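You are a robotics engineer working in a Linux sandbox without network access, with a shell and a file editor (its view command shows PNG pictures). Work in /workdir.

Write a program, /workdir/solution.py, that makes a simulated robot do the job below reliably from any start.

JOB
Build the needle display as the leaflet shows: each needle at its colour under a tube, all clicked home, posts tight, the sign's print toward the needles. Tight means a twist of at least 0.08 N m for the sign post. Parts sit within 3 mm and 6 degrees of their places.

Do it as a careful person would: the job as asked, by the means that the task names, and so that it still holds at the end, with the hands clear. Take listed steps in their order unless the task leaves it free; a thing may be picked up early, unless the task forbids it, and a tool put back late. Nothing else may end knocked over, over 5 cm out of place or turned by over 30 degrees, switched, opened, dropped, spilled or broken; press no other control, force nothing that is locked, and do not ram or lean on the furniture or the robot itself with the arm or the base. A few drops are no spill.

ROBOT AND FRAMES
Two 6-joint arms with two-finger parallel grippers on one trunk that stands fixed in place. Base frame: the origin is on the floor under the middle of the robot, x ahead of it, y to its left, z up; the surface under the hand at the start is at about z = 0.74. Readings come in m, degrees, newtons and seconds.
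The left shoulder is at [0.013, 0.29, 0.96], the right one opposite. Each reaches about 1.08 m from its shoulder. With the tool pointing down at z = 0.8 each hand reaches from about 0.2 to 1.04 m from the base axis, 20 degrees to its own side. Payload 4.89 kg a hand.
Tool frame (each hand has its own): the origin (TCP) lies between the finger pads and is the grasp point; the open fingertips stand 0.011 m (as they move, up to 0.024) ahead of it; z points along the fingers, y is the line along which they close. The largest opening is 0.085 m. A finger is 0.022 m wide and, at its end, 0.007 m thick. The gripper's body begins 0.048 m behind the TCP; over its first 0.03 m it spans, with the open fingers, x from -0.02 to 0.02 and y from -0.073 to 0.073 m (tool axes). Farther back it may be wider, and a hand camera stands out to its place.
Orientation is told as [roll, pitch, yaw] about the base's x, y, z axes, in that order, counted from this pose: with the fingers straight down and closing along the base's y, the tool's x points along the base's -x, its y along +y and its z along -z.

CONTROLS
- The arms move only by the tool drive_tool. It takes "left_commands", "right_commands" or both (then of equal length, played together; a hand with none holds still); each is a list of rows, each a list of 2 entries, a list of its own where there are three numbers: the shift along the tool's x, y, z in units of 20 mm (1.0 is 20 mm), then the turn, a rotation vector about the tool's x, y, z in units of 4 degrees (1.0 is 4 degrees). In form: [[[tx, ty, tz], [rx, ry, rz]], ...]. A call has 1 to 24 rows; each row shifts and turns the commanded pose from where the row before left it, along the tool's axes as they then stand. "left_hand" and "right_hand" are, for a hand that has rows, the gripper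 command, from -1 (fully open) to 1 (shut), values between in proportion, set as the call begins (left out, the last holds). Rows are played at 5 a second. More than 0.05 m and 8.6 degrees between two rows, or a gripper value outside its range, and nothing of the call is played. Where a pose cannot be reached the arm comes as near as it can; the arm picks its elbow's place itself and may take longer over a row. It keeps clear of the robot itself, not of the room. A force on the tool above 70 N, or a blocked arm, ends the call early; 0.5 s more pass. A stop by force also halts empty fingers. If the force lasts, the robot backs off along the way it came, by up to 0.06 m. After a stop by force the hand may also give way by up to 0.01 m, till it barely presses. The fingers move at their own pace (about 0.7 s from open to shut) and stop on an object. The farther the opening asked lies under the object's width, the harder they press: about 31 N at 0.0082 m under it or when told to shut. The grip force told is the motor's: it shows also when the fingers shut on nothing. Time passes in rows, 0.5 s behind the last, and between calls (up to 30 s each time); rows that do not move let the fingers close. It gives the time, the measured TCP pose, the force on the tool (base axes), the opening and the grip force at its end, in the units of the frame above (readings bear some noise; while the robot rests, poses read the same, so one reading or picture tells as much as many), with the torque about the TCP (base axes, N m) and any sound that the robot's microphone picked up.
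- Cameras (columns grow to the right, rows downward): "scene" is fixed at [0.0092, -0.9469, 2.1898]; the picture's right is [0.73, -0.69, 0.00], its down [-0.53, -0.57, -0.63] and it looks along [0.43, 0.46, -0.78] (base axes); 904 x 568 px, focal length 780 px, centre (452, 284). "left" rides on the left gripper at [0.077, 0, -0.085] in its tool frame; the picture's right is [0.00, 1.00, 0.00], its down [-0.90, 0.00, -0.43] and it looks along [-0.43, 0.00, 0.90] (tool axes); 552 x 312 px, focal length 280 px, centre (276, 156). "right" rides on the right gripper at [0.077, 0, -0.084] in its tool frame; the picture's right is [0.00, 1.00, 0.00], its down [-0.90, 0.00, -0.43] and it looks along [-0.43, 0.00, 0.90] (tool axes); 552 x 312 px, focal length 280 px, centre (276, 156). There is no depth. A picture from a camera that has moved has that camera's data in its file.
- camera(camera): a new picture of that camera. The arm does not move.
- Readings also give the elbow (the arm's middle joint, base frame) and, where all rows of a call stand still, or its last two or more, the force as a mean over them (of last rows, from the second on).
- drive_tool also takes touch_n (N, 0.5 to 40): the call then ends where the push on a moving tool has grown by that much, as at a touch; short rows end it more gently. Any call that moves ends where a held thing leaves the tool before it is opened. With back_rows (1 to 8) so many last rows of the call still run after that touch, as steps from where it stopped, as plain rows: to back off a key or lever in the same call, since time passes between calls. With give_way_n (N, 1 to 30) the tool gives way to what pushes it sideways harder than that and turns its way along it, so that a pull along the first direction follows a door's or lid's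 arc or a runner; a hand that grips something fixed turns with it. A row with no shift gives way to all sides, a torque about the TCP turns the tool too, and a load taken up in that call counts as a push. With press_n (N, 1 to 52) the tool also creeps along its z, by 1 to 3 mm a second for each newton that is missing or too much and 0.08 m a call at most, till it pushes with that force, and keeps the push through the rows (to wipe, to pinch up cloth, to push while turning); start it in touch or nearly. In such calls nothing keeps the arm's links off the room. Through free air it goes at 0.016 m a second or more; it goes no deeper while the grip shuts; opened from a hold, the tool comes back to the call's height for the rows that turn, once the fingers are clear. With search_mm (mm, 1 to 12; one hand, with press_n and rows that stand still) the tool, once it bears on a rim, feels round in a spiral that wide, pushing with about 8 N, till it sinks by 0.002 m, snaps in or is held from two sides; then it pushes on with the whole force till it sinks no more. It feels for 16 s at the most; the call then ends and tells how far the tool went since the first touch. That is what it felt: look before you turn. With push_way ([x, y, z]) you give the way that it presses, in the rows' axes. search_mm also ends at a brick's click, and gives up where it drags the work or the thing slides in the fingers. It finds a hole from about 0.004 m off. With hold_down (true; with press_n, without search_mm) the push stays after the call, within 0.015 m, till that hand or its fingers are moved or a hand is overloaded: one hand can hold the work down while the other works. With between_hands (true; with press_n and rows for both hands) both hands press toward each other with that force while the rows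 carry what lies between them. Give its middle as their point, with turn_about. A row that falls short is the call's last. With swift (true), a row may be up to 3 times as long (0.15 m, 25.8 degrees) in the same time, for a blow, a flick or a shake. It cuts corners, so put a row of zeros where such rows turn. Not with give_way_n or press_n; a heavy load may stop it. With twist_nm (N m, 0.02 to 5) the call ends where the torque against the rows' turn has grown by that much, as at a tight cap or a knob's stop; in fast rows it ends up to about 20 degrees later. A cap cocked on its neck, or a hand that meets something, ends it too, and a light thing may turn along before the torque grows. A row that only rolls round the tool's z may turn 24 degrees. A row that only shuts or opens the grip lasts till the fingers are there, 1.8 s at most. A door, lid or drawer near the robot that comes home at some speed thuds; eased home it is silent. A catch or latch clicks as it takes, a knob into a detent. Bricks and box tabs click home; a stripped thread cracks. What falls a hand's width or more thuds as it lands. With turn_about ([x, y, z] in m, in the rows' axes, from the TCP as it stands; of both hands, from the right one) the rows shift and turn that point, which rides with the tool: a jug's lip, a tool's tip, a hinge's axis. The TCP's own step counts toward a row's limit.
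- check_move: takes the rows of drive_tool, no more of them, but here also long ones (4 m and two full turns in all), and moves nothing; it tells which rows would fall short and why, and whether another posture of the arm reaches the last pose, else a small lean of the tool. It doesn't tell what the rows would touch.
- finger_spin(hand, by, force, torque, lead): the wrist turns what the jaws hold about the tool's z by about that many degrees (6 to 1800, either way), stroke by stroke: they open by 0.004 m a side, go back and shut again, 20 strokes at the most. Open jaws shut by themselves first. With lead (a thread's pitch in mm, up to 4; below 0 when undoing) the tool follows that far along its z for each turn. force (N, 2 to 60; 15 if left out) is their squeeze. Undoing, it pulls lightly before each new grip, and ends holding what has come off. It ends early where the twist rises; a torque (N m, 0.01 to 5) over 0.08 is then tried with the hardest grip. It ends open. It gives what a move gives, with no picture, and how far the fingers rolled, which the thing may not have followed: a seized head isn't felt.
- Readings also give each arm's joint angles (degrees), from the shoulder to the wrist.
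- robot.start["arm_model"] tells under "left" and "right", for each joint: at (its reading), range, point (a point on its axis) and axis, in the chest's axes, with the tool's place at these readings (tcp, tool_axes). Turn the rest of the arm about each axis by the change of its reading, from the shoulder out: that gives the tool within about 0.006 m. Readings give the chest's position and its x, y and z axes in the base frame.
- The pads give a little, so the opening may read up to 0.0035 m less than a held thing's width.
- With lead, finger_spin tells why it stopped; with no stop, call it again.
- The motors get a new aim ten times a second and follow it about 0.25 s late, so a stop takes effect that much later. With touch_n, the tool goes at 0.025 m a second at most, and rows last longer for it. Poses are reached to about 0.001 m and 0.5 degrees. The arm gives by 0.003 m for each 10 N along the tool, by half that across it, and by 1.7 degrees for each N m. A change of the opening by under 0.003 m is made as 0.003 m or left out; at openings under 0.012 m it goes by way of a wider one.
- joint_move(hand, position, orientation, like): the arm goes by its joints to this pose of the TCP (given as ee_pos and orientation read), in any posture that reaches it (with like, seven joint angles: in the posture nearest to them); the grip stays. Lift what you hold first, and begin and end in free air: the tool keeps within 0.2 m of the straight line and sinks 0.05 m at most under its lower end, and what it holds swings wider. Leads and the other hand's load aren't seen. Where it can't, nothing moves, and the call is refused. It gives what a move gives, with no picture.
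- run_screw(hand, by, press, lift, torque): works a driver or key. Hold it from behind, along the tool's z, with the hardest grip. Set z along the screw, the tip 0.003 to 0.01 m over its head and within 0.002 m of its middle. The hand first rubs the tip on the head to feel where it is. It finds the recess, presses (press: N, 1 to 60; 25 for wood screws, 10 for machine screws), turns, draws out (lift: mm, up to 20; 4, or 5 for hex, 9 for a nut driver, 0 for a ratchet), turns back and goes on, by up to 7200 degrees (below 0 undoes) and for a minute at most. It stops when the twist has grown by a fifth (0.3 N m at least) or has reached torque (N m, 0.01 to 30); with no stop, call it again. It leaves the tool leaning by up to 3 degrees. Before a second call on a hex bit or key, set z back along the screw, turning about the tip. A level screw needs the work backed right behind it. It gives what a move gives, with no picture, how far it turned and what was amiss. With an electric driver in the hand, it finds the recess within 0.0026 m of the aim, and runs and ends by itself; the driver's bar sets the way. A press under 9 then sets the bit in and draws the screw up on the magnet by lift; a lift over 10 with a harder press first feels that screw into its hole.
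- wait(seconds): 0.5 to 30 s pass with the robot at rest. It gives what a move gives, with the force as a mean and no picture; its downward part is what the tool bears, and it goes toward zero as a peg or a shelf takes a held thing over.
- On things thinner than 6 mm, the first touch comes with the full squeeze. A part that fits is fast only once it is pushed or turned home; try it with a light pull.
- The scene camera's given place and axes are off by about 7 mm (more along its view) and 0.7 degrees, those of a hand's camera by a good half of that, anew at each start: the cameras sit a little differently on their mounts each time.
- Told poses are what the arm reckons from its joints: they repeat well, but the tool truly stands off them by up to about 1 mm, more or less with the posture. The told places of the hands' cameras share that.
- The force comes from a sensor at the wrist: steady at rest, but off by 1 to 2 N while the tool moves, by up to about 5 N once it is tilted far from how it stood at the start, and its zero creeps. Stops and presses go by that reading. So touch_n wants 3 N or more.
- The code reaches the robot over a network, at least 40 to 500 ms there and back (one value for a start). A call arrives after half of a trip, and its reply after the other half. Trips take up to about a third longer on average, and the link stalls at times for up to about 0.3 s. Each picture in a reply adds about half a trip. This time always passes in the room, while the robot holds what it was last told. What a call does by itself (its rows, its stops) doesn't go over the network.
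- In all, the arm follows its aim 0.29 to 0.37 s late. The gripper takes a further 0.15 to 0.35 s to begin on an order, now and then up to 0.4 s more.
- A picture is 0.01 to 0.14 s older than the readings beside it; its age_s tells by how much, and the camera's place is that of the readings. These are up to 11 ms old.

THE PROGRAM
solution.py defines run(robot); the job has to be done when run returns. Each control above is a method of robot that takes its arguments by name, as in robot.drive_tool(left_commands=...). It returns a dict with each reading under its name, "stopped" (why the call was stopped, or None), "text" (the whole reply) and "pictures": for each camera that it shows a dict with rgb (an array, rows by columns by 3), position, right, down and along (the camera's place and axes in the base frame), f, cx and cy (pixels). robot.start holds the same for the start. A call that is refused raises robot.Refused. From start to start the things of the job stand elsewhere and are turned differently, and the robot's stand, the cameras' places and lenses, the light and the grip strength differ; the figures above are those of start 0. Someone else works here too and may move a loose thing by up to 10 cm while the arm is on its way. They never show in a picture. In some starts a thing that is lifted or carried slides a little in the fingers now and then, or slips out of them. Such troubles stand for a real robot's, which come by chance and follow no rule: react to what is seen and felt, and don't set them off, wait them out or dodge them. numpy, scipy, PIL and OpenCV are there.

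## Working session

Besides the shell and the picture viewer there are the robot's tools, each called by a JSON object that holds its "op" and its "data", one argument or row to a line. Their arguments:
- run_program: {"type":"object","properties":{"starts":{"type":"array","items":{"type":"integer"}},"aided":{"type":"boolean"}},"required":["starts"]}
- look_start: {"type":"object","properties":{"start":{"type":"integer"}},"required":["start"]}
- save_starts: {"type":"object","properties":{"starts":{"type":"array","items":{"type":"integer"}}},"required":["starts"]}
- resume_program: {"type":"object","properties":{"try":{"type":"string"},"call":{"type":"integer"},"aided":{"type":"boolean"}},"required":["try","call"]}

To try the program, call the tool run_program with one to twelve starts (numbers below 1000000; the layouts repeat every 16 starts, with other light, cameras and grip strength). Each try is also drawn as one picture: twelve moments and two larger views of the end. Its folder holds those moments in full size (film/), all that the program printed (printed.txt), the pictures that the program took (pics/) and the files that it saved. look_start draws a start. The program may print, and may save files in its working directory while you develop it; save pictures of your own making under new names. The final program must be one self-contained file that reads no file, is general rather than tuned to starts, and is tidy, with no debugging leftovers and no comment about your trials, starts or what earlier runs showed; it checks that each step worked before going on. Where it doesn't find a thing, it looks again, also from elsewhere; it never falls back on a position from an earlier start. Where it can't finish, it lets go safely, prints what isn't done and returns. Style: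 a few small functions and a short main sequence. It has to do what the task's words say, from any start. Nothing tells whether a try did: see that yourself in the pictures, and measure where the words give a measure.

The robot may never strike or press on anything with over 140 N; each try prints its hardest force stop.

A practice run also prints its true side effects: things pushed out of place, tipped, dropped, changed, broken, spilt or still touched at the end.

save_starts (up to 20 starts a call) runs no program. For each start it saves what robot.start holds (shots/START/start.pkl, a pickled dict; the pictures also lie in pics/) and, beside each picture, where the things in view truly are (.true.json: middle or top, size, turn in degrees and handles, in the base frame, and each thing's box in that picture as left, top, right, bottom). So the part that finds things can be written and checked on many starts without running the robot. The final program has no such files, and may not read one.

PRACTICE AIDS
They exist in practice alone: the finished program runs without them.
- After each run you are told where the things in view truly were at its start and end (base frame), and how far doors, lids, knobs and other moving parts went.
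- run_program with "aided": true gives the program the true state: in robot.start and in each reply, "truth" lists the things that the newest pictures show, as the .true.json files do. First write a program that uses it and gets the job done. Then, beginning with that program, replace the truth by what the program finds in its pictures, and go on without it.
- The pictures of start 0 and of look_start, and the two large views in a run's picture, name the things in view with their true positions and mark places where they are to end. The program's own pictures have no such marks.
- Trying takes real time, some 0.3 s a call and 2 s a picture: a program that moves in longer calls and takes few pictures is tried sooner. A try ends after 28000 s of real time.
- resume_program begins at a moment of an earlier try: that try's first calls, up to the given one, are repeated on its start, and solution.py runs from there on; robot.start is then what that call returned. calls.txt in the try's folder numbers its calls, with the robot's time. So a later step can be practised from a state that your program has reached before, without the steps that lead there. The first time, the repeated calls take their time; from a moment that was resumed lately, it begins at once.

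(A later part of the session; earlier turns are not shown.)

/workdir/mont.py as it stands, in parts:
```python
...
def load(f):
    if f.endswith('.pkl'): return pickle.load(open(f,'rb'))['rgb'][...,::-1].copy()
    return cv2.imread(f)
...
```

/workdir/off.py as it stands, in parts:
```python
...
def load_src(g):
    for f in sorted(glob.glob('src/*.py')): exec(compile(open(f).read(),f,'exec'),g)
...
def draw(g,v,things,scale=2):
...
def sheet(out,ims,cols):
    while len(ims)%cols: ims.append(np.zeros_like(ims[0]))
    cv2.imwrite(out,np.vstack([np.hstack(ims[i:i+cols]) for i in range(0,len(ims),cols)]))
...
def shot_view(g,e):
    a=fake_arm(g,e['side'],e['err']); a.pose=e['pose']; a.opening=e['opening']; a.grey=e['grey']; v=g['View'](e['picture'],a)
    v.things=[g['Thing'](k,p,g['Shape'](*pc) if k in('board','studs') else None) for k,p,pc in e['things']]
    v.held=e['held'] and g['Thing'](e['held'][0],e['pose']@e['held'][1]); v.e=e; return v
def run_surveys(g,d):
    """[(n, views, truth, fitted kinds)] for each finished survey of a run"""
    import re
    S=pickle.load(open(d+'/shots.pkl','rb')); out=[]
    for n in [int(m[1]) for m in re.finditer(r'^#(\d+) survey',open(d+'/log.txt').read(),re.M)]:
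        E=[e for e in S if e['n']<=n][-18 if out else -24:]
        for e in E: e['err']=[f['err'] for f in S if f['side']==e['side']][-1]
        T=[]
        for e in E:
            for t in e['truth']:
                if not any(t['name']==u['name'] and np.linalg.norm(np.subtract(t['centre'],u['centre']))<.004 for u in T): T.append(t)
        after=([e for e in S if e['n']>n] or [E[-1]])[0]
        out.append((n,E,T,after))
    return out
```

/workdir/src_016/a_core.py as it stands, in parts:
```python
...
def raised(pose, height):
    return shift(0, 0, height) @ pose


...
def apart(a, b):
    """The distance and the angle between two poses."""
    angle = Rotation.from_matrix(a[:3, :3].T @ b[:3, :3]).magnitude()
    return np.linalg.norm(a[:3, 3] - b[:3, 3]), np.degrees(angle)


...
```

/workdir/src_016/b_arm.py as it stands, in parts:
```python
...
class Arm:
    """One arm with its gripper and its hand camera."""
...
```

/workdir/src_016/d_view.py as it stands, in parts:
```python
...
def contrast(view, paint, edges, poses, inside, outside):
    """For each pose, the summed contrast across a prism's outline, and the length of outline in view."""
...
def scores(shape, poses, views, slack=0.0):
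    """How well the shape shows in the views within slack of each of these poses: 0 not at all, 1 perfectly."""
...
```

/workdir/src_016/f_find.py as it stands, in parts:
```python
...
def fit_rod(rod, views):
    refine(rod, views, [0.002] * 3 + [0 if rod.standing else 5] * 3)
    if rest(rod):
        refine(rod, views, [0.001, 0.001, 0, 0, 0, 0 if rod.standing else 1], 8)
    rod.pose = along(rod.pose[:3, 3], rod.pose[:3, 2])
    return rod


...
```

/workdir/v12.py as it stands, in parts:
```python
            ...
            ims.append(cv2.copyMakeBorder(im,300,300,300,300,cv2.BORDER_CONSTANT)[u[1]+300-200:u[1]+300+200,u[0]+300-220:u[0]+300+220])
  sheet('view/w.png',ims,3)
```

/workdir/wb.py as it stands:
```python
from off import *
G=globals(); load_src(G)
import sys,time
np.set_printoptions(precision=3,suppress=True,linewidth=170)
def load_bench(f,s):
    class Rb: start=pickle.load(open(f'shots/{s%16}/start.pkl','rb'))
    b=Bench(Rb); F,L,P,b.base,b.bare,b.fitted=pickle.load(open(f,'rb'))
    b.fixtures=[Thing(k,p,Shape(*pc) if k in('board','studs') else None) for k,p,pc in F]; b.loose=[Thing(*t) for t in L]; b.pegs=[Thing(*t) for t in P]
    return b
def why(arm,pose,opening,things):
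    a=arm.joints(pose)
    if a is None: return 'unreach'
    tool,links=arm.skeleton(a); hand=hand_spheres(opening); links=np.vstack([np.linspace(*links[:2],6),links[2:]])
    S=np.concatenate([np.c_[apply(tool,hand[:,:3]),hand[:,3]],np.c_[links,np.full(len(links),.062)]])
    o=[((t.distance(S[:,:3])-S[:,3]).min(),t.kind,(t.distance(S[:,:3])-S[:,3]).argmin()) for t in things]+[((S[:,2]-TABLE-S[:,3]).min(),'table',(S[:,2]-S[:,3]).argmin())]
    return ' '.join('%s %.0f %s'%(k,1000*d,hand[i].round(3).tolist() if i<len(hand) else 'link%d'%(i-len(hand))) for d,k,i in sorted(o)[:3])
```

```bash
cd /workdir && python3 brief.py runs/016_start33 runs/016_start36 runs/016_start39 runs/016_start44 | cut -c1-300
```

```text
== runs/016_start33

#53 survey si71 tu71 tu67 tu66 tu65 tu64 tu59 tu51 po51 po50 or68 pu45 bl42 gr53 ye64 pi53 wh57 [814.6,48.9] 
#53 orN L|15 m7.3 c.50[0,-0,0] h[-1,0,-0] t6.9 P* H[-0.1,0.7,-0.4] 
#72 puN L|15 m7.3 c.45[-0,-1,0] 
!! #86 travel a part slipped out of the fingers 
#132 survey si68 tu70 tu67 tu66 tu66 tu65 tu59 tu52 po51 po48 pu48_[717,-28,746] bl38 gr48 ye64 pi50 wh58 [815.0,48.8] 
#132 puN R_45 m5.6 c.51[2,-1,0] h[1,-0,-1] t10.5 S-4.9 P S-0.3 P 
!! NOT HOME [-2.1,1.6,-0.6] h[-0,-1,-1] h[1,0,-1] t10.5 S-4.8 P S-0.2 P 
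!! NOT HOME [-1.9,0.2,-0.7] h[-0,-1,-1] h[2,0,-1] t10.1 S-4.7 P S-0.9 P 
!! NOT HOME [-2.5,0.0,-1.0] h[-1,-1,-1] 
!! #190 insert the purple needle did not go into its seat t8.3 
#241 survey si61 tu70 tu65 tu65 tu63 tu62 tu61 tu58 po44 po43 pu57_[618,-360,746] bl36 gr53 ye61 pi48 wh54 [814.2,49.4] 
#241 puN R_45 m5.7 c.56[1,-1,0] h[1,0,2] t12.6 S-7.5* H[-1.2,0.9,-0.9] 
#264 blN L|15 m7.4 c.38[-0,-1,0] h[1,-0,0] t7.4 P* H[0.9,-0.0,-4.9] 
#288 grN L|15 m7.5 c.42[-1,-1,0] h[-1,-0,-1] t6.8 P* H[0.2,0.8,-0.2] 
#308 yeN L|15 m7.5 c.49[-0,-1,0] h[-2,1,-0] t7.3 P* H[-0.3,-0.1,-0.6] 
#328 piN L|15 m7.5 c.43[-0,-1,0] h[-0,-1,0] t7.4 P* H[-0.1,0.4,-0.1] 
#348 whN L|15 m7.5 c.47[-1,-1,0] h[-1,-1,0] t10.8 S-5.3* H[-2.2,1.5,-0.5] 
#372 whT R|25 m7.2 c.44[1,-1,0] h[0,-0,0] h[0,-0,0] h[1,0,1] t11.5 S?-6.2 P* H[-0.4,1.6,-1.5] 
#404 piT R_45 m6.8 c.60[1,-1,0] h[1,0,2] h[2,-0,0] h[1,1,2] t13.1 S-5.6* H[-0.4,3.9,1.5] 
#432 yeT R_52 m6.3 c.64[1,-1,2] h[1,0,0] t14.1 t14.0 S-8.9* H[-1.0,1.0,-0.9] 
#454 grT R~w75:90 m4.6 c.64[2,-1,0] t8.2 
#473 grT R_38 m6.9 c.58[1,-0,0] h[-1,-3,2]/3 t14.3 t14.3 S-6.0 P S?-1.4 P 
!! NOT HOME [-0.8,2.8,-0.4] h[-4,-1,-0]/33 h[-1,-3,-2]/5 t7.5 P S?-0.6 P S?-0.8 P 
!! NOT HOME [1.2,3.3,-1.8] h[-4,-0,-1]/38 h[-1,-2,-2]/9 t19.2 t16.7 S-12.6 P S?-1.8 P 
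!! NOT HOME [-4.6,2.0,-6.5] h[-5,-0,-5]/31 
!! #538 insert the green tube did not go into its seat 
#587 survey si66 tu70 tu68 tu63 tu51 po51 po48 [814.3,48.8] 
#591 grT R|15 m7.2 c.41[0,-2,0] h[1,0,0] t11.4 S-6.5* H[-0.5,0.9,-1.1] 
#617 blT R~w22:65 m4.6 c.66[1,-2,0] t8.0 
#633 blT R_45 m7.0 c.61[0,-2,0] h[1,0,1] t13.2 S-7.2* H[-0.9,1.5,0.0] 
#657 puT R~w75:90 m4.5 c.65[2,-2,0] t9.5 
#673 puT R_52 m6.9 c.60[2,-2,0] h[0,-0,1] t12.9 S-8.0* H[-1.0,1.0,-1.1] 
#694 orT R~w22:90 m4.5 c.59[0,-3,1] t9.0 
#714 orT R_45 m7.0 c.60[0,-2,0] h[2,0,2] t12.4 S-6.6* H[-0.7,1.2,-0.2] 
#740 leP R|35 m7.1 c.44 t6.4 H[-0.1,1.2,0.4] stroke lean 0 rows 25 T. T. T. T. T. T. T. T13 T3 
#813 riP R|15 m7.5 c.45[1,-2,-0] h[0,-1,0] t9.7 S-4.2 H[-0.5,0.5,-0.5] stroke lean 0 rows 25 T. T. T. T. T. T. T. T13 T3 
#880 siS R|25 m6.8 c.72[1,-1,0] h[1,1,1] h[1,-0,-0] h[0,0,-0] t19.8 t6.5 H[-0.1,0.7,0.5]
== runs/016_start36

#54 survey si72 tu66 tu64 tu61 tu60 tu58 tu57 tu51 po53 po40 or59 pu52 bl51 gr48 ye63 pi52 wh50 [813.0,-51.1] 
#54 orN L|25 m7.0 c.60[-1,-0,0] h[-0,-1,-1] t10.3 S-4.3* H[1.2,0.2,0.0] 
#71 puN L|15 m7.2 c.49[0,-1,0] h[-0,-1,-0] t6.0* H[0.9,1.1,-0.0] 
#89 blN L|15 m7.3 c.43[-0,-1,0] h[0,0,-0] t7.1 P* H[0.5,0.6,-0.4] 
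#109 grN L|15 m7.4 c.46[-1,-1,0] h[-0,-0,0] t10.6 S-5.2* H[-0.8,1.4,-0.6] 
#129 yeN L|15 m7.4 c.57[-0,-1,0] 
!! #142 travel a part slipped out of the fingers 
#188 survey si79 tu67 tu66 tu62 tu61 tu60 tu59 tu50 po55 po50 ye47_[748,119,746] pi49 wh53 [812.4,-51.2] 
#188 yeN L_52 m2.5 c.55[-1,-1,0] t2.0 h[0,-0,1]/3 t11.8 S-7.4* H[0.6,-0.3,-1.6] 
#209 piN L|15 m7.5 c.50[-1,-1,0] h[-1,0,0] t7.4 P* H[-0.3,0.2,0.1] 
#232 whN L|15 m7.5 c.48[-0,-0,0] h[0,0,-0] t7.1 P* H[0.6,0.5,-0.4] 
#256 whT R|15 m7.4 c.52[0,-1,0] h[-0,-0,-1] h[0,-0,-0] h[0,-0,-0] t10.7 S?-5.4 P* H[-0.3,1.1,-2.0] 
#288 piT R_45 m6.9 c.62[0,-1,0] h[-1,0,-0] h[-0,0,0] h[0,-0,0] t6.2 P* H[-0.8,0.1,-1.3] 
#314 yeT R~w75:90 m4.6 c.73[2,-1,0] t7.5 
#332 yeT R_38 m7.0 c.63[0,-1,0] h[-1,-0,-2] t6.4 P S-3.2* H[-2.6,1.5,-3.5] 
#353 grT R~w22:115 m4.6 c.62[1,-1,0] t8.1 
#369 grT R_52 m6.2 c.61[0,-1,0] h[-1,0,-3] t8.8 P* H[-0.6,1.0,-4.3] 
#389 blT R~w22:90 m4.3 c.53[0,-1,0] t8.0 
#405 blT R_52 m6.2 c.62[0,-1,0] h[-0,-1,-3] t9.1 P* H[-0.8,0.8,-3.7] 
#428 puT R~w22:90 m3.8 c.56[0,0,0] t8.3 
#442 puT R_52 m6.4 c.61[0,-1,0] h[-0,-1,-1] t10.2 S-5.0 P* H[-0.5,0.1,-2.1] 
#469 orT R~w75:90 m4.6 c.60[1,-0,0] t8.2 
#483 orT R_38 m6.9 c.62[-0,-0,0] h[-1,0,-0] t12.1 S-7.0* H[-0.5,1.6,-0.9] 
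#510 leP R|25 m7.3 c.41[0,-0,-0] h[1,0,-0] h[1,-0,-0] h[0,-0,1] t7.5 H[0.6,0.4,1.5] stroke lean 0 rows 25 T. T. T. T. T. T. T. T15 T3 
#574 riP R|15 m7.6 c.49 t10.9 S-5.0 H[0.8,1.7,-0.1] stroke lean 0 rows 25 T. T. T. T. T. T. T. T14 T3 
#644 siS R|25 m6.9 c.86[1,-1,-0] 
!! #654 pick_up a part slipped out of the fingers 
#698 survey si79 [811.3,-51.5] 
#706 siS R|10 m6.9 c.88[1,-1,0] h[-0,-0,-0] h[-2,-0,1] h[-0,-1,0] t6.3 H[0.4,-0.2,0.3]
== runs/016_start39

#53 survey si71 tu62 tu57 tu56 tu56 tu56 tu52 tu46 po49 po44 or72 pu47 bl42 gr55 ye68 pi55 wh64 [812.9,-51.1] 
#53 orN L|25 m7.0 c.59[-1,-0,0] h[-1,0,-0] t7.2 P* H[0.2,-0.2,-0.9] 
#73 puN L|15 m7.3 c.47[-0,0,0] h[-1,-0,0] t11.2 S-5.8* H[0.6,-0.0,-0.6] 
#95 blN L|15 m7.3 c.41[-0,0,0] h[-1,0,-0] t7.1 P* H[-0.3,0.1,-0.2] 
#118 grN L|15 m7.4 c.49[-1,-0,0] h[-1,-0,-0] t11.0 S-4.8* H[-0.0,0.1,0.2] 
#141 yeN L|15 m7.4 c.59[-1,1,0] h[-0,1,-1] t10.4 S-4.6* H[-1.0,-0.3,-0.2] 
#162 piN L|15 m7.5 c.51[-1,-0,0] h[-0,-0,-1] t9.8 S-4.1* H[0.5,-1.2,-0.3] 
#181 whN L|15 m7.5 c.46[-1,-0,0] h[-2,-0,-0] t12.4 S-6.2* H[-2.7,0.6,0.2] 
#205 whT R|15 m7.4 c.44[-0,-2,0] h[-0,-0,0] t10.9 S?-5.7 P* H[0.2,1.5,-1.7] 
#234 piT R|15 m7.2 c.44[-1,-1,0] h[-0,-0,-1] t9.7 S?-4.9 P* H[-0.5,1.2,-2.4] 
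#258 yeT R_38 m6.8 c.61[0,-1,0] h[0,0,1] t13.7 S-6.5 P* H[0.4,0.6,-0.3] 
#281 grT R~w75:90 m4.6 c.56[1,-1,0] 
!! #291 pick_up the fingers did not get hold of a part 
#335 survey si72 tu66 tu66 tu61 tu58 po49 po41 [812.2,-51.1] 
#339 grT R~w75:90 m4.6 c.58[0,-1,0] t8.0 
#361 grT R_38 m6.9 c.60[0,-1,0] h[0,1,0] t12.0 S-6.5* H[0.5,1.8,-0.5] 
#382 blT R~w75:90 m4.4 c.64[1,-1,0] t8.6 
#398 blT R_38 m7.0 c.61[-0,-2,0] h[0,0,-1] t10.0 S-6.5* H[0.8,1.0,-2.5] 
#415 puT R~w75:90 m4.3 c.58[1,-1,0] t8.4 
#434 puT R_38 m7.0 c.61[-0,-1,0] h[-0,-1,-2] t9.6 S-5.7* H[-0.6,1.2,-2.1] 
#457 orT R~w75:90 m4.4 c.59[-0,0,0] t8.1 
#476 orT R_38 m6.9 
!! #482 look_closely a part is not where it was 
#526 survey si72 tu64 po49 po43 [812.0,-50.9] 
#530 orT R_38 m6.9 c.59[-0,-1,0] h[-0,0,1] t7.0 P* H[0.1,0.4,-0.3] 
#557 leP R|25 m7.3 c.38[0,-1,-0] h[-0,0,0] h[-0,-1,1] h[-0,-0,0] t6.1 H[0.0,0.4,0.1] stroke lean 0 rows 25 T. T. T. T. T. T. T. T14 T3 
#627 riP R|15 m7.6 c.39[-0,-1,-0] h[-1,-0,1] h[-1,0,-0] h[0,-0,1] t6.4 H[-0.2,0.6,0.4] stroke lean 0 rows 25 T. T. T. T. T. T. T. T13 T2 
#697 siS R|25 m6.9 c.74[0,-0,0] h[0,-1,-0] h[0,0,-1] h[1,-1,-0] t5.8 H[0.4,0.8,-0.2]
== runs/016_start44

#53 survey si57 tu60 tu59 tu59 tu58 tu58 tu57 tu53 po51 po44 or58 pu45 bl34 gr47 ye57 pi44 wh55 [815.3,0.5] 
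#53 orN L|15 m7.3 c.50[-0,-0,0] h[-1,-1,-0] t13.1 S-7.3* H[-1.0,-0.4,-0.2] 
#76 puN L|15 m7.3 c.41[0,-0,0] h[0,-1,-0] t7.6 P* H[0.2,-0.4,-0.8] 
#97 blN L|15 m7.3 c.34[0,-0,0] h[1,-1,-0] t6.9 P* H[-0.3,-0.4,-0.7] 
#115 grN L|15 m7.4 c.42[1,-0,0] h[0,-1,0] t7.1 P* H[0.0,-0.1,0.0] 
#138 yeN L|15 m7.5 c.50[-0,-1,0] h[0,-0,-0] t7.0 P* H[-0.4,0.1,-1.4] 
#158 piN L|15 m7.5 c.41[0,-0,0] h[-1,-1,-1] t12.5 S-7.0* H[-0.8,0.7,-0.5] 
#178 whN L|15 m7.6 c.51[-0,-1,0] h[-0,-0,-0] t10.8 S-5.1* H[-2.5,0.8,-0.3] 
#205 whT R|15 m7.3 c.49[1,0,0] h[1,-0,-0] h[1,-0,-0] h[1,-0,1] t13.1 S-8.2* H[-1.1,0.1,-1.1] 
#235 piT R_45 m6.9 c.53[2,-0,0] h[0,-0,1] h[1,-0,1] h[0,-1,1] t12.5 S-6.2* H[-1.9,-1.1,0.3] 
#263 yeT R_52 m6.4 c.55[2,-0,0] h[1,-1,-1] t11.8 S-8.0* H[-1.9,-0.9,-2.2] 
#287 grT R_52 m3.1 c.51[2,1,0] h[0,0,2] t12.7 S-6.9* H[-1.6,-0.4,-0.2] 
#308 blT R~w22:90 m4.3 c.57[2,0,0] t8.1 
#325 blT R_52 m6.2 c.58[1,0,0] h[1,-1,1] t13.0 S-8.4* H[-1.7,-1.8,-1.4] 
#348 puT R~w22:90 m4.3 c.60[2,1,0] t11.5 
!! #357 pick_up the fingers met something on their way down 
#401 survey si63 tu62 tu62 po52 po43 [815.5,0.5] 
#405 puT R~w22:90 m4.3 c.62[1,1,0] t11.2 
!! #414 pick_up the fingers met something on their way down 
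#458 survey si64 tu70 tu57 po48 po47 [813.8,-0.6] 
#462 puT R~w75:90 m4.1 c.57[1,1,0] t7.9 
#481 puT R_38 m7.0 c.56[2,1,0] h[1,-1,2] t13.7 S-6.1 P* H[-1.7,-1.3,0.1] 
#502 orT R~w22:115 m4.0 c.52[1,-0,0] t7.7 
#518 orT R_38 m7.1 c.55[2,0,0]RE 
#525 orT R_38 m7.1 c.57[1,0,0] h[1,-1,2] t13.4 S-7.0* H[-1.9,-1.5,0.4] 
#550 leP R|25 m7.2 c.46[2,-0,-0] h[2,0,0] h[2,-1,0] h[2,0,0] t10.9 S-4.7 H[-0.7,0.1,0.2] stroke lean 0 rows 25 T. T. T. T. T. T. T. T13 T3 
#620 riP R|15 m7.6 c.44 t6.5 H[0.1,-1.3,0.5] stroke lean 0 rows 25 T. T. T. T. T. T. T. T14 T3 
#685 siS R|25 m6.8 c.71[2,0,0] h[1,-1,0] h[0,0,0] h[1,-1,0] t21.3 t21.0 S-14.8 H[-1.4,-0.8,0.2]
```

```bash
cd /workdir && python3 brief.py runs/016_start41 runs/016_start42 runs/016_start43 | cut -c1-200; sed -n '/^#373/,/^#459/p' runs/016_start45/log.txt | cut -c1-250; sed -n '/^#202/,/^#255/p' runs/016_start37/log.txt | cut -c1-250
```

```text
== runs/016_start41

#53 survey si70 tu67 tu64 tu59 tu58 tu58 tu57 tu52 po50 po44 or61 pu51 bl43 gr58 ye59 pi51 wh53 [813.8,50.7] 
#53 orN L|15 m7.2 c.53[-0,0,0] h[-0,0,0] t7.0 P* H[1.0,0.9,-0.6] 
#76 puN L|15 m7.1 c.42[0,-1,0] h[-1,1,0] t7.2 P* H[0.2,1.3,-2.3] 
#93 blN L|15 m7.4 c.41[-0,-1,0] h[0,1,-1] t7.3 P* H[0.6,0.7,-2.3] 
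#115 grN L|15 m7.4 c.43[-0,-1,0] h[-0,1,-0] t7.1 P* H[0.5,0.5,-0.5] 
#133 yeN L|15 m7.4 c.53[-1,-0,0] h[-0,-0,-1] t8.9 P* H[0.3,0.2,-0.6] 
#153 piN L|15 m7.4 c.46[-0,-0,0] h[0,1,-0] t6.9 P* H[0.2,-0.2,-0.3] 
#170 whN L|15 m7.4 c.42[-0,-0,0] h[-0,-0,-1] t10.7 S-6.3* H[1.6,0.5,-1.6] 
#192 whT R|25 m7.2 c.48[0,1,0] h[1,1,0] h[1,-0,-0] h[1,1,0] t11.6 S?-6.6 P* H[1.0,-0.5,-2.3] 
#225 piT R|15 m7.1 c.37[-0,2,0] h[-1,-1,0] t12.7 S?-8.1 P* H[-0.4,-0.7,-2.2] 
#249 yeT R_38 m6.9 c.60[1,0,0] h[-0,-0,0] t11.3 S?-5.7 P* H[0.0,-0.7,-1.6] 
#274 grT R_52 m6.7 c.57[1,1,0] h[0,0,-2] t8.9 P* H[-0.5,-1.1,-3.0] 
#295 blT R~w22:90 m4.5 c.58[-0,0,1] t9.0 
#312 blT R_45 m6.9 c.60[-0,-0,0] h[0,0,-0] t11.3 S?-6.4 P* H[-0.5,-1.4,-2.3] 
#337 puT R~w75:90 m4.5 c.65[1,1,0] t8.1 
#353 puT R_38 m7.0 c.61[1,0,0] h[0,-0,1] t12.6 S-7.2* H[-0.0,-0.5,-0.6] 
#373 orT R~w22:90 m4.4 c.50[1,1,0] t8.2 
#390 orT R_52 m6.2 c.58[1,1,0] h[1,-0,-0] t11.1 S?-6.8 P* H[-0.7,-0.6,-2.5] 
#421 leP R|35 m7.1 c.46 t7.1 H[0.5,-0.3,1.1] stroke lean 0 rows 25 T. T. T. T. T. T. T. T13 T3 
#492 riP R|15 m7.5 c.32[0,1,-0] h[0,0,0] t6.3 H[0.4,-0.8,0.3] stroke lean 0 rows 25 T. T. T. T. T. T. T. T15 T7 
#555 siS L|10 m6.9 c.79[0,1,0] h[-0,0,0] h[-0,0,-1] h[-0,-0,-0] t20.3 t15.1 S-9.4 H[2.3,0.4,-0.3]
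== runs/016_start42

#54 survey si63 tu64 tu63 tu61 tu61 tu61 tu60 tu52 po51 po40 or63 pu45 bl41 gr54 ye69 pi56 wh63 [811.9,-100.1] 
#54 orN L|25 m6.9 c.57[1,1,0] h[0,-0,-0] h[0,-0,1] h[0,-0,0] t7.2 P* H[-0.3,-1.2,-1.3] 
#75 puN L|25 m7.0 c.40[1,1,0] h[1,0,0] t7.7 P* H[-0.1,-0.8,-0.5] 
#93 blN L|15 m7.2 c.47[1,1,0] h[1,-0,-0] t7.4 P* H[-0.3,-0.9,0.0] 
#116 grN L|15 m7.3 c.48[2,1,0] h[1,0,0] t7.5 P* H[0.2,-0.8,0.2] 
#134 yeN L|15 m7.3 c.53[1,1,0] h[1,0,0] t7.0 P* H[-0.5,-0.1,-0.7] 
#157 piN L|15 m7.4 c.50[1,1,0] h[0,-1,0] t7.1 P* H[0.6,-0.7,-3.9] 
#178 whN L|15 m7.5 c.52[1,1,0] h[-0,0,-0] t7.0 P* H[-0.5,-0.1,-3.8] 
#205 whT R|15 m7.4 c.43[-1,0,0] h[-2,-1,0] t6.4 P* H[-0.1,-0.0,-0.9] 
#228 piT R_52 m6.9 c.60[-2,0,0] h[-0,1,-2] h[-1,-0,-1] h[0,0,-1] t9.9 S-7.0* H[0.8,0.2,-3.1] 
#253 yeT R_38 m6.7 c.61[-0,1,0] h[1,1,-1] t6.3 P* H[1.7,-0.0,-1.3] 
#275 grT R~w22:115 m4.6 c.56[-1,-1,0] t8.0 
#295 grT R_52 m6.1 c.63[-1,-0,0] h[0,1,1] t15.0 t14.5 S-8.5* H[1.0,0.3,-0.0] 
#317 blT R~w22:90 m4.5 c.61[-1,0,0] t8.3 
#337 blT R_52 m6.2 c.61[-1,-0,0] h[0,0,2] t14.3 t14.3 S-8.4* H[1.3,-0.0,-0.1] 
#358 puT R~w75:90 m4.5 c.54[-1,-0,0] t8.1 
#375 puT R_45 m6.9 c.61[-1,-0,0] h[0,-0,1] t12.9 S-8.0* H[0.9,-0.2,-1.1] 
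#395 orT R~w75:90 m4.4 c.63[-1,0,0] t8.2 
#412 orT R_38 m6.9 c.59[-1,0,0] h[1,0,-1] t10.3 S-6.9* H[0.9,0.1,-2.6] 
#440 leP R|15 m7.3 c.42 t6.4 H[-0.2,-0.2,0.4] stroke lean 0 rows 25 T. T. T. T. T. T. T. T13 T3 
#507 riP R|15 m7.6 c.46[-2,1,-0] h[-2,0,0] h[-2,-0,-0] h[-1,-0,-0] t6.0 H[0.5,-0.1,-0.0] stroke lean 0 rows 25 T. T. T. T. T. T. T. T13 T3 
#573 siS R|10 m7.0 c.82[-0,1,0] h[0,0,-0] h[0,-1,0] h[1,0,0] t6.3 H[1.2,0.1,0.3]
== runs/016_start43

#54 survey si73 tu71 tu66 tu65 tu65 tu57 tu52 tu50 po54 po45 or66 pu52 bl44 gr53 ye62 pi52 wh55 [814.5,-0.3] 
#54 orN L|15 m7.3 c.57[-0,-1,0] h[0,0,0] t11.6 S-4.9 P* H[-0.1,0.3,-2.0] 
#75 puN L|15 m7.3 c.46[-1,-0,0] h[-1,-0,-1] t6.0* H[0.7,0.1,0.0] 
#96 blN L|15 m7.4 c.41[0,-1,0] h[-0,0,-0] t10.6 S-5.4* H[-1.4,0.3,-0.8] 
#119 grN L|15 m7.4 c.51[-0,-0,0] h[-1,-0,-2] t10.5 S-5.5* H[-0.8,0.7,-1.0] 
#142 yeN L|15 m7.5 c.55[-1,-1,0] h[-1,-1,-0] t9.3 P* H[0.3,0.8,-2.3] 
#164 piN L|15 m7.4 c.53[-0,-1,0] h[-0,0,-0] t12.4 S-6.9* H[-1.3,0.5,-0.5] 
#187 whN L|15 m7.5 c.53[-1,-1,0] h[-0,-0,0] t12.6 S-7.6* H[-1.8,0.4,-1.0] 
#211 whT R|15 m7.3 c.45[2,-0,0] h[0,1,-1] t13.1 S-8.2* H[-0.5,0.4,-1.1] 
#237 piT R|15 m7.2 c.41[1,-0,0] h[0,1,0] t12.2 S?-7.2 P* H[-0.9,1.4,-2.0] 
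#262 yeT R_38 m7.0 c.62[2,-0,0] h[0,0,-1] t11.0 S-6.2* H[-1.1,0.3,-1.2] 
#283 grT R_45 m6.9 c.62[1,-0,0] h[-0,1,0] t12.2 S?-7.2 P* H[-1.2,1.1,-1.9] 
#305 blT R_38 m6.8 c.58[2,-0,0] h[-0,-0,-0] t10.9 S-6.5* H[-1.6,-0.2,-1.6] 
#323 puT R~w75:90 m4.5 c.64[1,-0,0] t8.8 
#341 puT R_38 m7.0 c.62[2,-0,0] h[1,1,-0] t10.7 S-6.1* H[-1.5,0.1,-1.4] 
#363 orT R~w75:90 m4.5 c.59[1,0,0] t8.6 
#379 orT R_38 m6.8 c.63[2,-0,0]RE 
#385 orT R_38 m6.9 c.63[2,-0,0] h[-1,0,1] t13.2 S-8.4* H[-2.0,-0.4,-1.2] 
#410 leP R|25 m7.2 c.52[1,-0,-0] h[1,0,0] h[1,0,-0] h[2,0,0] t6.3 H[0.4,0.4,0.3] stroke lean 0 rows 25 T. T. T. T. T. T. T. T13 T3 
#480 riP R|25 m7.4 c.50 t6.2 H[-0.0,1.1,0.2] stroke lean 0 rows 25 T. T. T. T. T. T. T. T12 T5 
#548 siS L|25 m6.9 c.81[0,-0,0] h[0,-0,1] h[1,-0,0] h[-0,-0,-0] t6.5 H[0.2,-0.3,0.5]
#373 choose left_post right insert from [922.0,-303.0,802.0] stand lean 25 w 16 merit 7.2
  base moved [-0.6,-0.2] yaw -0.08
  close 0.47 moved [-0.2,0.2,0.0] 0.0deg err [-2,-0,-0] tilt 0/0 
   #384 r t1160 {'touch_n': 4} off [0.1,0.0,-0.5] 0.1deg F [-0.3,1.8,-2.5] T [-0.24,-0.17,-0.11] gap 25.2 
   #385 r t1162 ('grip', 0) off [0.0,0.0,0.1] 0.1deg F [-0.2,1.6,-2.4] T [-0.24,-0.17,-0.1] gap 16.0 
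  held err [-2,-1,0] tilt 0/0
  held err [-2,0,1] tilt 15/15
  base moved [-0.1,0.1] yaw -0.09
  held err [-1,-1,-0] tilt 0/0
   #397 r t1193 {'touch_n': 4} off [-0.8,0.5,11.1] 0.3deg F [-0.5,1.8,-1.2] T [-0.14,-0.27,-0.1] gap 16.0 row 13: TOUCH
   #398 r t1211 {'press_n': 10.0, 'search_mm': 3} off [0.2,-2.8,-1.7] 1.0deg F [-0.2,4.2,4.3] T [0.06,-0.35,-0.13] gap 16.0  the right went: [0.0005, -0.0027, -0.0015]
   #400 r t1216 {'touch_n': 11.0} off [-0.2,0.1,12.6] 0.3deg F [-0.3,2.5,-1.3] T [-0.11,-0.3,-0.12] gap 16.0 row 7: TOUCH
   #401 r t1234 {'press_n': 12.0, 'search_mm': 5} off [2.1,5.8,-1.6] 0.6deg F [-2.4,1.5,3.0] T [-0.13,-0.12,-0.1] gap 15.6  the right went: [0.0015, 0.0057, -0.0018]
  home [1.4,3.9,1.9]
   #403 r t1237 ('grip', 0.0216) off [-0.5,-0.6,-1.3] 0.0deg F [-0.6,1.7,-2.9] T [-0.15,-0.24,-0.11] gap 21.6 
  base moved [1.5,0.6] yaw 0.03
  stroke lean 0 rows 25
   #412 l t1272 {'touch_n': 4} off [-0.0,-0.9,-0.9] 0.2deg F [-1.0,0.5,-0.3] T [-0.04,-0.12,0.03] gap 24.4 
   #413 l t1274 ('grip', 0) off [0.0,0.0,0.2] 0.1deg F [-0.8,0.3,0.0] T [-0.01,-0.1,0.03] gap 0.0 
  !! #413 tighten the left post is not in its hole
   #414 l t1276 ('grip', 0.006) off [0.0,0.0,0.1] 0.0deg F [-0.9,0.4,-0.2] T [-0.04,-0.11,0.03] gap 6.0 
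   #416 r t1280 ('grip', 0.0276) off [0.2,-0.4,-0.4] 0.0deg F [0.3,1.2,-1.6] T [-0.19,0.06,0.01] gap 27.6 
   #418 r t1283 ('grip', 0.0852) off [0.0,0.0,0.0] 0.0deg F [0.2,1.1,-1.8] T [-0.17,0.03,0.01] gap 85.2 
   #439 l t1330 ('grip', 0.0852) off [-0.2,0.2,0.1] 0.1deg F [-0.9,0.6,-1.4] T [-0.05,-0.11,0.02] gap 85.2 
#459 survey si73 po39 po28_[1030,-54,748] [811.2,0.1]
#202 choose white_tube right insert from [818.0,-340.0,822.0] stand lean 15 w 24 merit 7.3
  base moved [-0.3,1.5] yaw 0.37
  !! #211 look_closely a part is not where it was
  !! #211 fill a part is not where it was
   #212 l t553 ('grip', 0.023899999999999998) off [0.0,-0.2,0.1] 0.0deg F [0.9,-0.2,0.2] T [0.02,0.11,-0.01] gap 23.9 
   #214 r t556 ('grip', 0.039099999999999996) off [0.0,0.1,0.0] 0.1deg F [0.0,0.0,0.2] T [-0.03,0.01,-0.02] gap 39.1 
   #216 r t559 ('grip', 0.0852) off [0.0,0.0,0.0] 0.0deg F [-0.6,0.4,0.3] T [-0.07,-0.07,-0.04] gap 84.9 
   #235 l t596 ('grip', 0.0852) off [0.0,0.0,0.0] 0.1deg F [0.7,-0.1,-0.2] T [0.01,0.07,-0.03] gap 84.9 
#255 survey si73 tu67 tu61 tu60 tu58 tu55 tu55 tu51 po49 po45 [811.5,1.7]
```

```bash
cd /workdir && export OMP_NUM_THREADS=1 && cat > sh.py <<'EOF'
"""sh.py dir:n[,n..] ... -> sheet of shots with things drawn"""
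from off import *
G=globals(); load_src(G)
import sys
ims=[]
for arg in sys.argv[2:]:
    d,ns=arg.split(':'); S=pickle.load(open('runs/'+d+'/shots.pkl','rb'))
    for n in map(int,ns.split(',')):
        e=[e for e in S if e['n']<=n][-1]; v=shot_view(G,e)
        im=draw(G,v,[t for t in v.things if t.kind not in('leaflet','studs','collar','peg')]+([v.held] if v.held else []),float(sys.argv[1]))
        cv2.putText(im,'%s #%d'%(d[4:],e['n']),(5,20),0,.6,(0,255,255),2); ims.append(im)
sheet('view/w.png',ims,2)
EOF
python3 sh.py 1.3 016_start37:209,211 016_start44:353,355 016_start39:480,482; sed -n '/^#348/,/^#401/p' runs/016_start44/log.txt | cut -c1-250 | head -8;  sed -n '/^#281/,/^#335/p' runs/016_start39/log.txt | cut -c1-250 | head -8; sed -n '/^#457/,/^#530/p' runs/016_start39/log.txt | cut -c1-250
```

```text
#348 choose purple_tube right lay_down from [791.0,-431.0,752.0] lie lean 90 w 22 merit 4.3
  close 0.60 moved [0.1,0.4,0.0] 0.1deg err [2,1,0] tilt 90/90 
   #357 r t1098 {'touch_n': 4} off [0.1,-0.1,11.5] 0.3deg F [0.9,0.8,-0.3] T [-0.11,0.09,0.03] gap 30.0 row 16: TOUCH
  !! #357 pick_up the fingers met something on their way down
  !! #357 lay_down the fingers met something on their way down
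  !! #357 fill the fingers met something on their way down
   #358 l t1100 ('grip', 0.024300000000000002) off [0.0,0.0,-0.1] 0.0deg F [-0.1,0.1,-0.1] T [-0.03,-0.04,0.02] gap 24.6 
   #360 r t1104 ('grip', 0.036) off [-1.1,0.6,0.6] 0.0deg F [0.4,1.1,0.0] T [-0.16,0.03,0.03] gap 35.9 
#281 choose green_tube right lay_down from [781.0,-226.0,752.0] lie lean 90 w 75 merit 4.6
  close 0.56 moved [0.8,0.4,0.0] 0.0deg err [1,-1,0] tilt 90/90 
   #290 r t858 {'touch_n': 4} off [-0.1,-0.3,0.1] 0.4deg F [0.6,-0.7,0.1] T [0.11,0.1,0.01] gap 83.6 
   #291 r t860 ('grip', 0) off [-0.2,-0.1,3.8] 0.3deg F [-2.3,-1.0,10.0] T [0.08,0.03,0.02] gap 0.0 
  !! #291 pick_up the fingers did not get hold of a part
  !! #291 lay_down the fingers did not get hold of a part
  !! #291 fill the fingers did not get hold of a part
   #292 l t862 ('grip', 0.024399999999999998) off [-0.5,0.1,0.2] 0.0deg F [2.0,0.0,0.2] T [0.0,0.28,0.0] gap 24.4 
#457 choose orange_tube right lay_down from [838.0,-351.0,752.0] lie lean 90 w 75 merit 4.4
  close 0.59 moved [0.7,0.6,0.0] 0.4deg err [-0,0,0] tilt 90/90 
   #466 r t1390 {'touch_n': 4} off [0.0,-0.1,0.3] 0.4deg F [0.1,-0.8,0.5] T [0.11,0.01,0.0] gap 84.0 
   #467 r t1392 ('grip', 0) off [0.1,0.0,0.4] 0.1deg F [0.2,-1.0,0.4] T [0.13,0.02,0.0] gap 74.8 
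   #474 r t1407 {'touch_n': 3} off [1.2,0.0,8.1] 0.3deg F [0.3,-0.8,1.3] T [0.12,0.02,0.01] gap 74.8 row 17: TOUCH
   #475 r t1409 ('grip', 0.08080000000000001) off [-0.1,0.0,0.0] 0.0deg F [0.3,-0.9,0.5] T [0.12,0.03,0.0] gap 81.2 
#476 choose orange_tube right insert from [730.0,-273.0,752.0] lie lean 38 w 24 merit 6.9
  base moved [-0.1,0.1] yaw -0.00
  !! #482 look_closely a part is not where it was
  !! #482 fill a part is not where it was
   #483 l t1427 ('grip', 0.0908) off [-0.1,0.0,0.1] 0.0deg F [0.9,0.4,0.0] T [-0.04,0.13,-0.01] gap 84.8 
   #485 r t1430 ('grip', 0.039599999999999996) off [0.0,0.0,-0.1] 0.1deg F [-1.2,-2.4,1.7] T [-0.03,-0.14,-0.12] gap 39.6 
   #487 r t1434 ('grip', 0.0852) off [0.1,0.0,-0.1] 0.1deg F [-0.5,-2.7,1.7] T [0.01,-0.09,-0.04] gap 85.2 
   #506 l t1474 ('grip', 0.0852) off [0.0,-0.1,0.0] 0.0deg F [1.2,-0.6,0.6] T [0.11,0.17,0.01] gap 84.8 
#526 survey si72 tu64 po49 po43 [812.0,-50.9]
  inspected
#530 choose orange_tube right insert from [715.0,-273.0,752.0] lie lean 38 w 24 merit 6.9
```

View /workdir/view/w.png

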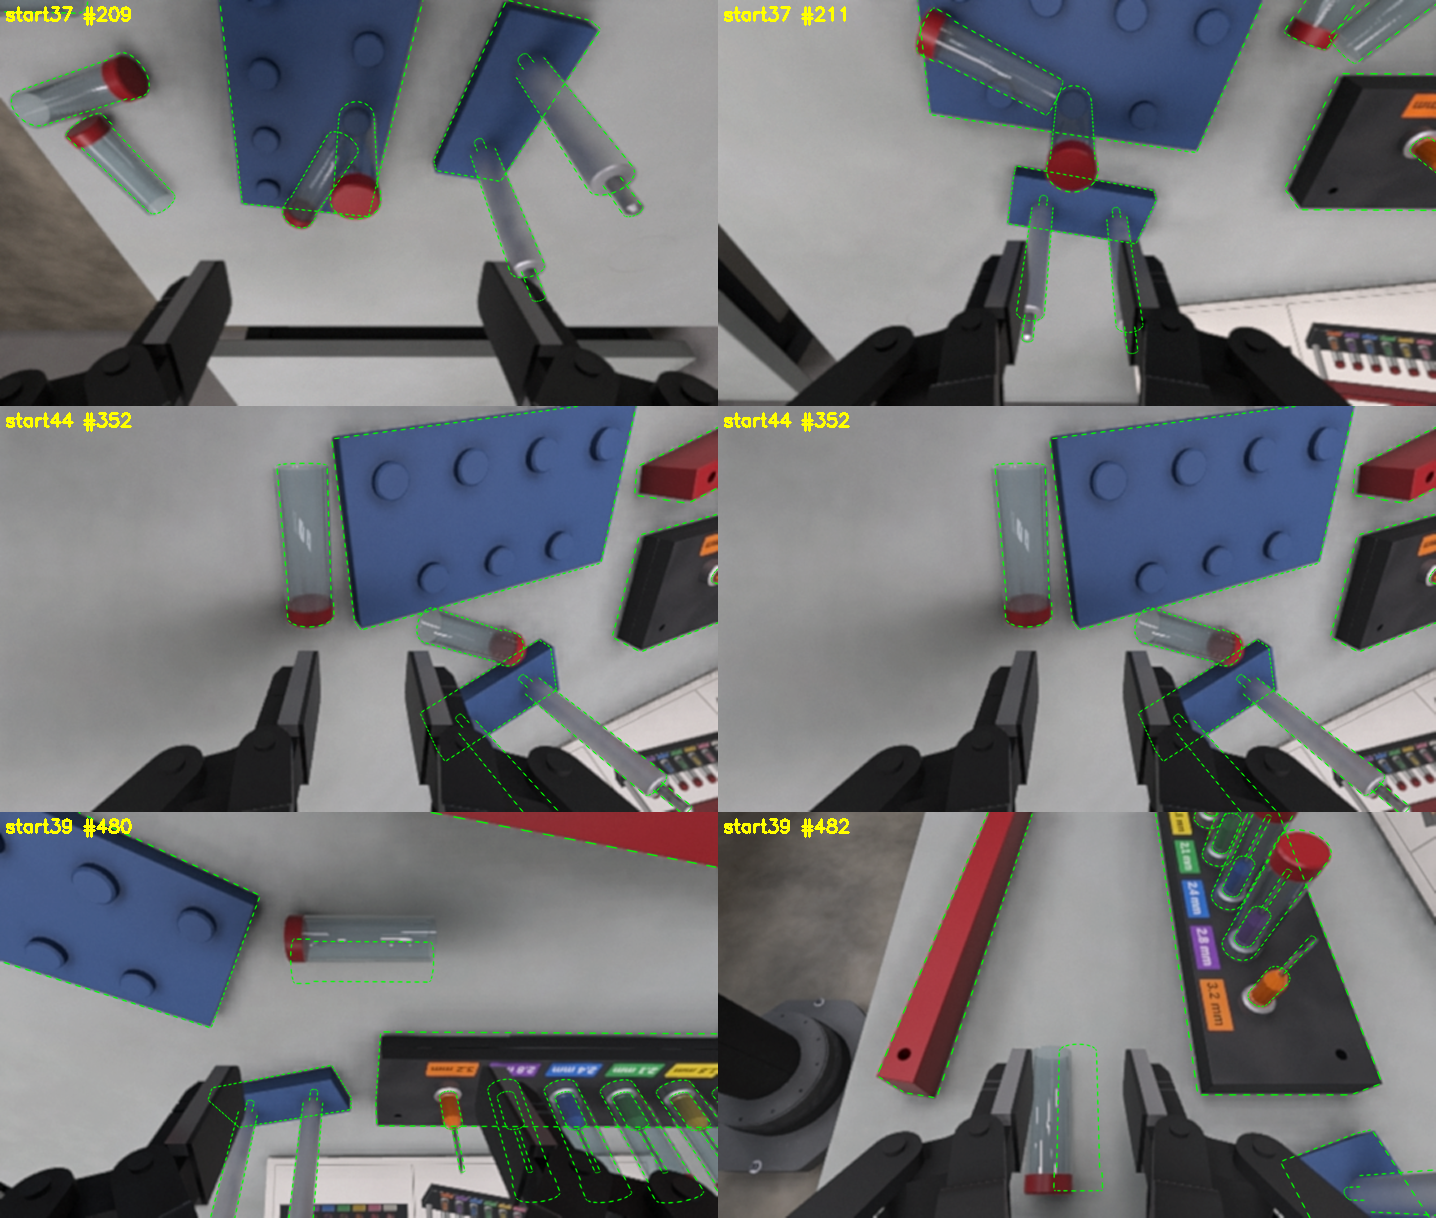

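```bash
cd /workdir && export OMP_NUM_THREADS=1 && cat > v13.py <<'EOF'
from wb import *
def shots(d): return pickle.load(open('runs/'+d+'/shots.pkl','rb'))
def at(S,n): return shot_view(G,[e for e in S if e['n']<=n][-1])
for d,ns,c in (('016_start37',(209,211),[.818,-.34,.82]),('016_start39',(480,482),[.73,-.273,.752]),('016_start41',(232,236),None)):
    S=shots(d); V=[at(S,n) for n in ns]
    if c is None: continue
    t=min((t for t in V[0].things if t.kind=='tube'),key=lambda t:np.linalg.norm(t.anchor-c)); p=t.pose
    print(d,[[np.round(np.divide(*contrast(v,pn,e,t.pose[None],0,0)),2)[0] for v in V] for pn,e in t.shape.rims], scores(t.shape,[t.pose],V))
    fit_rod(t,V); print(t.score,apart(p,t.pose),t.standing,[[np.round(np.divide(*contrast(v,pn,e,t.pose[None],0,0)),2)[0] for v in V] for pn,e in t.shape.rims])
S=shots('016_start44'); print([e['n'] for e in S if 348<e['n']<358]); v=at(S,356)
class Rb: start=pickle.load(open('shots/0/start.pkl','rb'))
arm=Arm(Rb,'right'); hover=v.e['pose']; print(hover)
t=min((t for t in v.things if t.kind=='tube'),key=lambda t:np.linalg.norm(t.anchor-[.791,-.431,.752]))
for z in (.0,.0115): print(why(arm,raised(hover,z-.075),.031,[u for u in v.things if u is not t]),'|',why(arm,raised(hover,z-.075),.031,[t]))
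print([x for x in v.e['truth'] if 'tube' in x['name'] or 'post' in x['name'] or 'board' in x['name']])
cv2.imwrite('view/w.png',draw(G,v,v.things,2))
EOF
python3 v13.py
```

```text
016_start37 [[np.float64(0.73), np.float64(0.77)], [np.float64(-0.02), np.float64(-0.22)]] [0.275]
0.2896250953550896 (np.float64(0.0007575785099515162), np.float64(0.0)) True [[np.float64(0.65), np.float64(0.78)], [np.float64(0.1), np.float64(-0.23)]]
016_start39 [[np.float64(0.01), np.float64(0.11)], [np.float64(0.13), np.float64(0.06)]] [0.071]
0.15391436902095873 (np.float64(0.002505070139666457), np.float64(2.9413850596438347)) False [[np.float64(0.18), np.float64(0.36)], [np.float64(0.12), np.float64(0.04)]]
[350, 352]
[[-0.993  0.107  0.042  0.782]
 [ 0.115  0.934  0.338 -0.436]
 [-0.003  0.34  -0.94   0.845]
 [ 0.     0.     0.     1.   ]]
table 2 [0.011, -0.022, 0.022, 0.0] board 6 [0.011, 0.022, 0.022, 0.0] studs 12 [0.011, 0.029, 0.016, 0.0] | table 2 [0.011, -0.022, 0.022, 0.0] tube 3 [-0.011, -0.016, 0.022, 0.0]
table 13 [0.011, -0.022, 0.022, 0.0] board 17 [0.011, 0.019, 0.022, 0.0] studs 17 [0.011, 0.022, 0.022, 0.0] | tube 2 [-0.011, -0.016, 0.022, 0.0] table 13 [0.011, -0.022, 0.022, 0.0]
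[{'name': 'cover tube', 'centre': [0.835, 0.126, 0.802], 'size': [0.025, 0.025, 0.075], 'yaw': -60.0, 'tilt': 0, 'foot_top_z': [0.764, 0.839]}, {'name': 'cover tube', 'centre': [0.836, 0.0, 0.802], 'size': [0.025, 0.025, 0.075], 'yaw': -104.0, 'tilt': 0, 'foot_top_z': [0.764, 0.839]}, {'name': 'cover tube', 'centre': [0.757, -0.428, 0.752], 'size': [0.025, 0.025, 0.075], 'yaw': -96.0, 'tilt': 90, 'foot_top_z': [0.737, 0.767]}, {'name': 'cover tube', 'centre': [0.836, 0.042, 0.802], 'size': [0.025, 0.025, 0.075], 'yaw': -89.0, 'tilt': 0, 'foot_top_z': [0.764, 0.839]}, {'name': 'cover tube', 'centre': [0.836, -0.042, 0.802], 'size': [0.025, 0.025, 0.075], 'yaw': -149.0, 'tilt': 0, 'foot_top_z': [0.764, 0.839]}, {'name': 'cover tube', 'centre': [0.84, -0.329, 0.752], 'size': [0.025, 0.025, 0.075], 'yaw': -31.0, 'tilt': 90, 'foot_top_z': [0.735, 0.77]}, {'name': 'cover tube', 'centre': [0.836, 0.084, 0.802], 'size': [0.025, 0.025, 0.075], 'yaw': -116.0, 'tilt': 0, 'foot_top_z': [0.764, 0.839]}, {'name': 'sign post', 'centre': [0.9, -0.274, 0.805], 'size': [0.016, 0.016, 0.12], 'yaw': -73.0, 'tilt': 0, 'foot_top_z': [0.745, 0.865]}]
```

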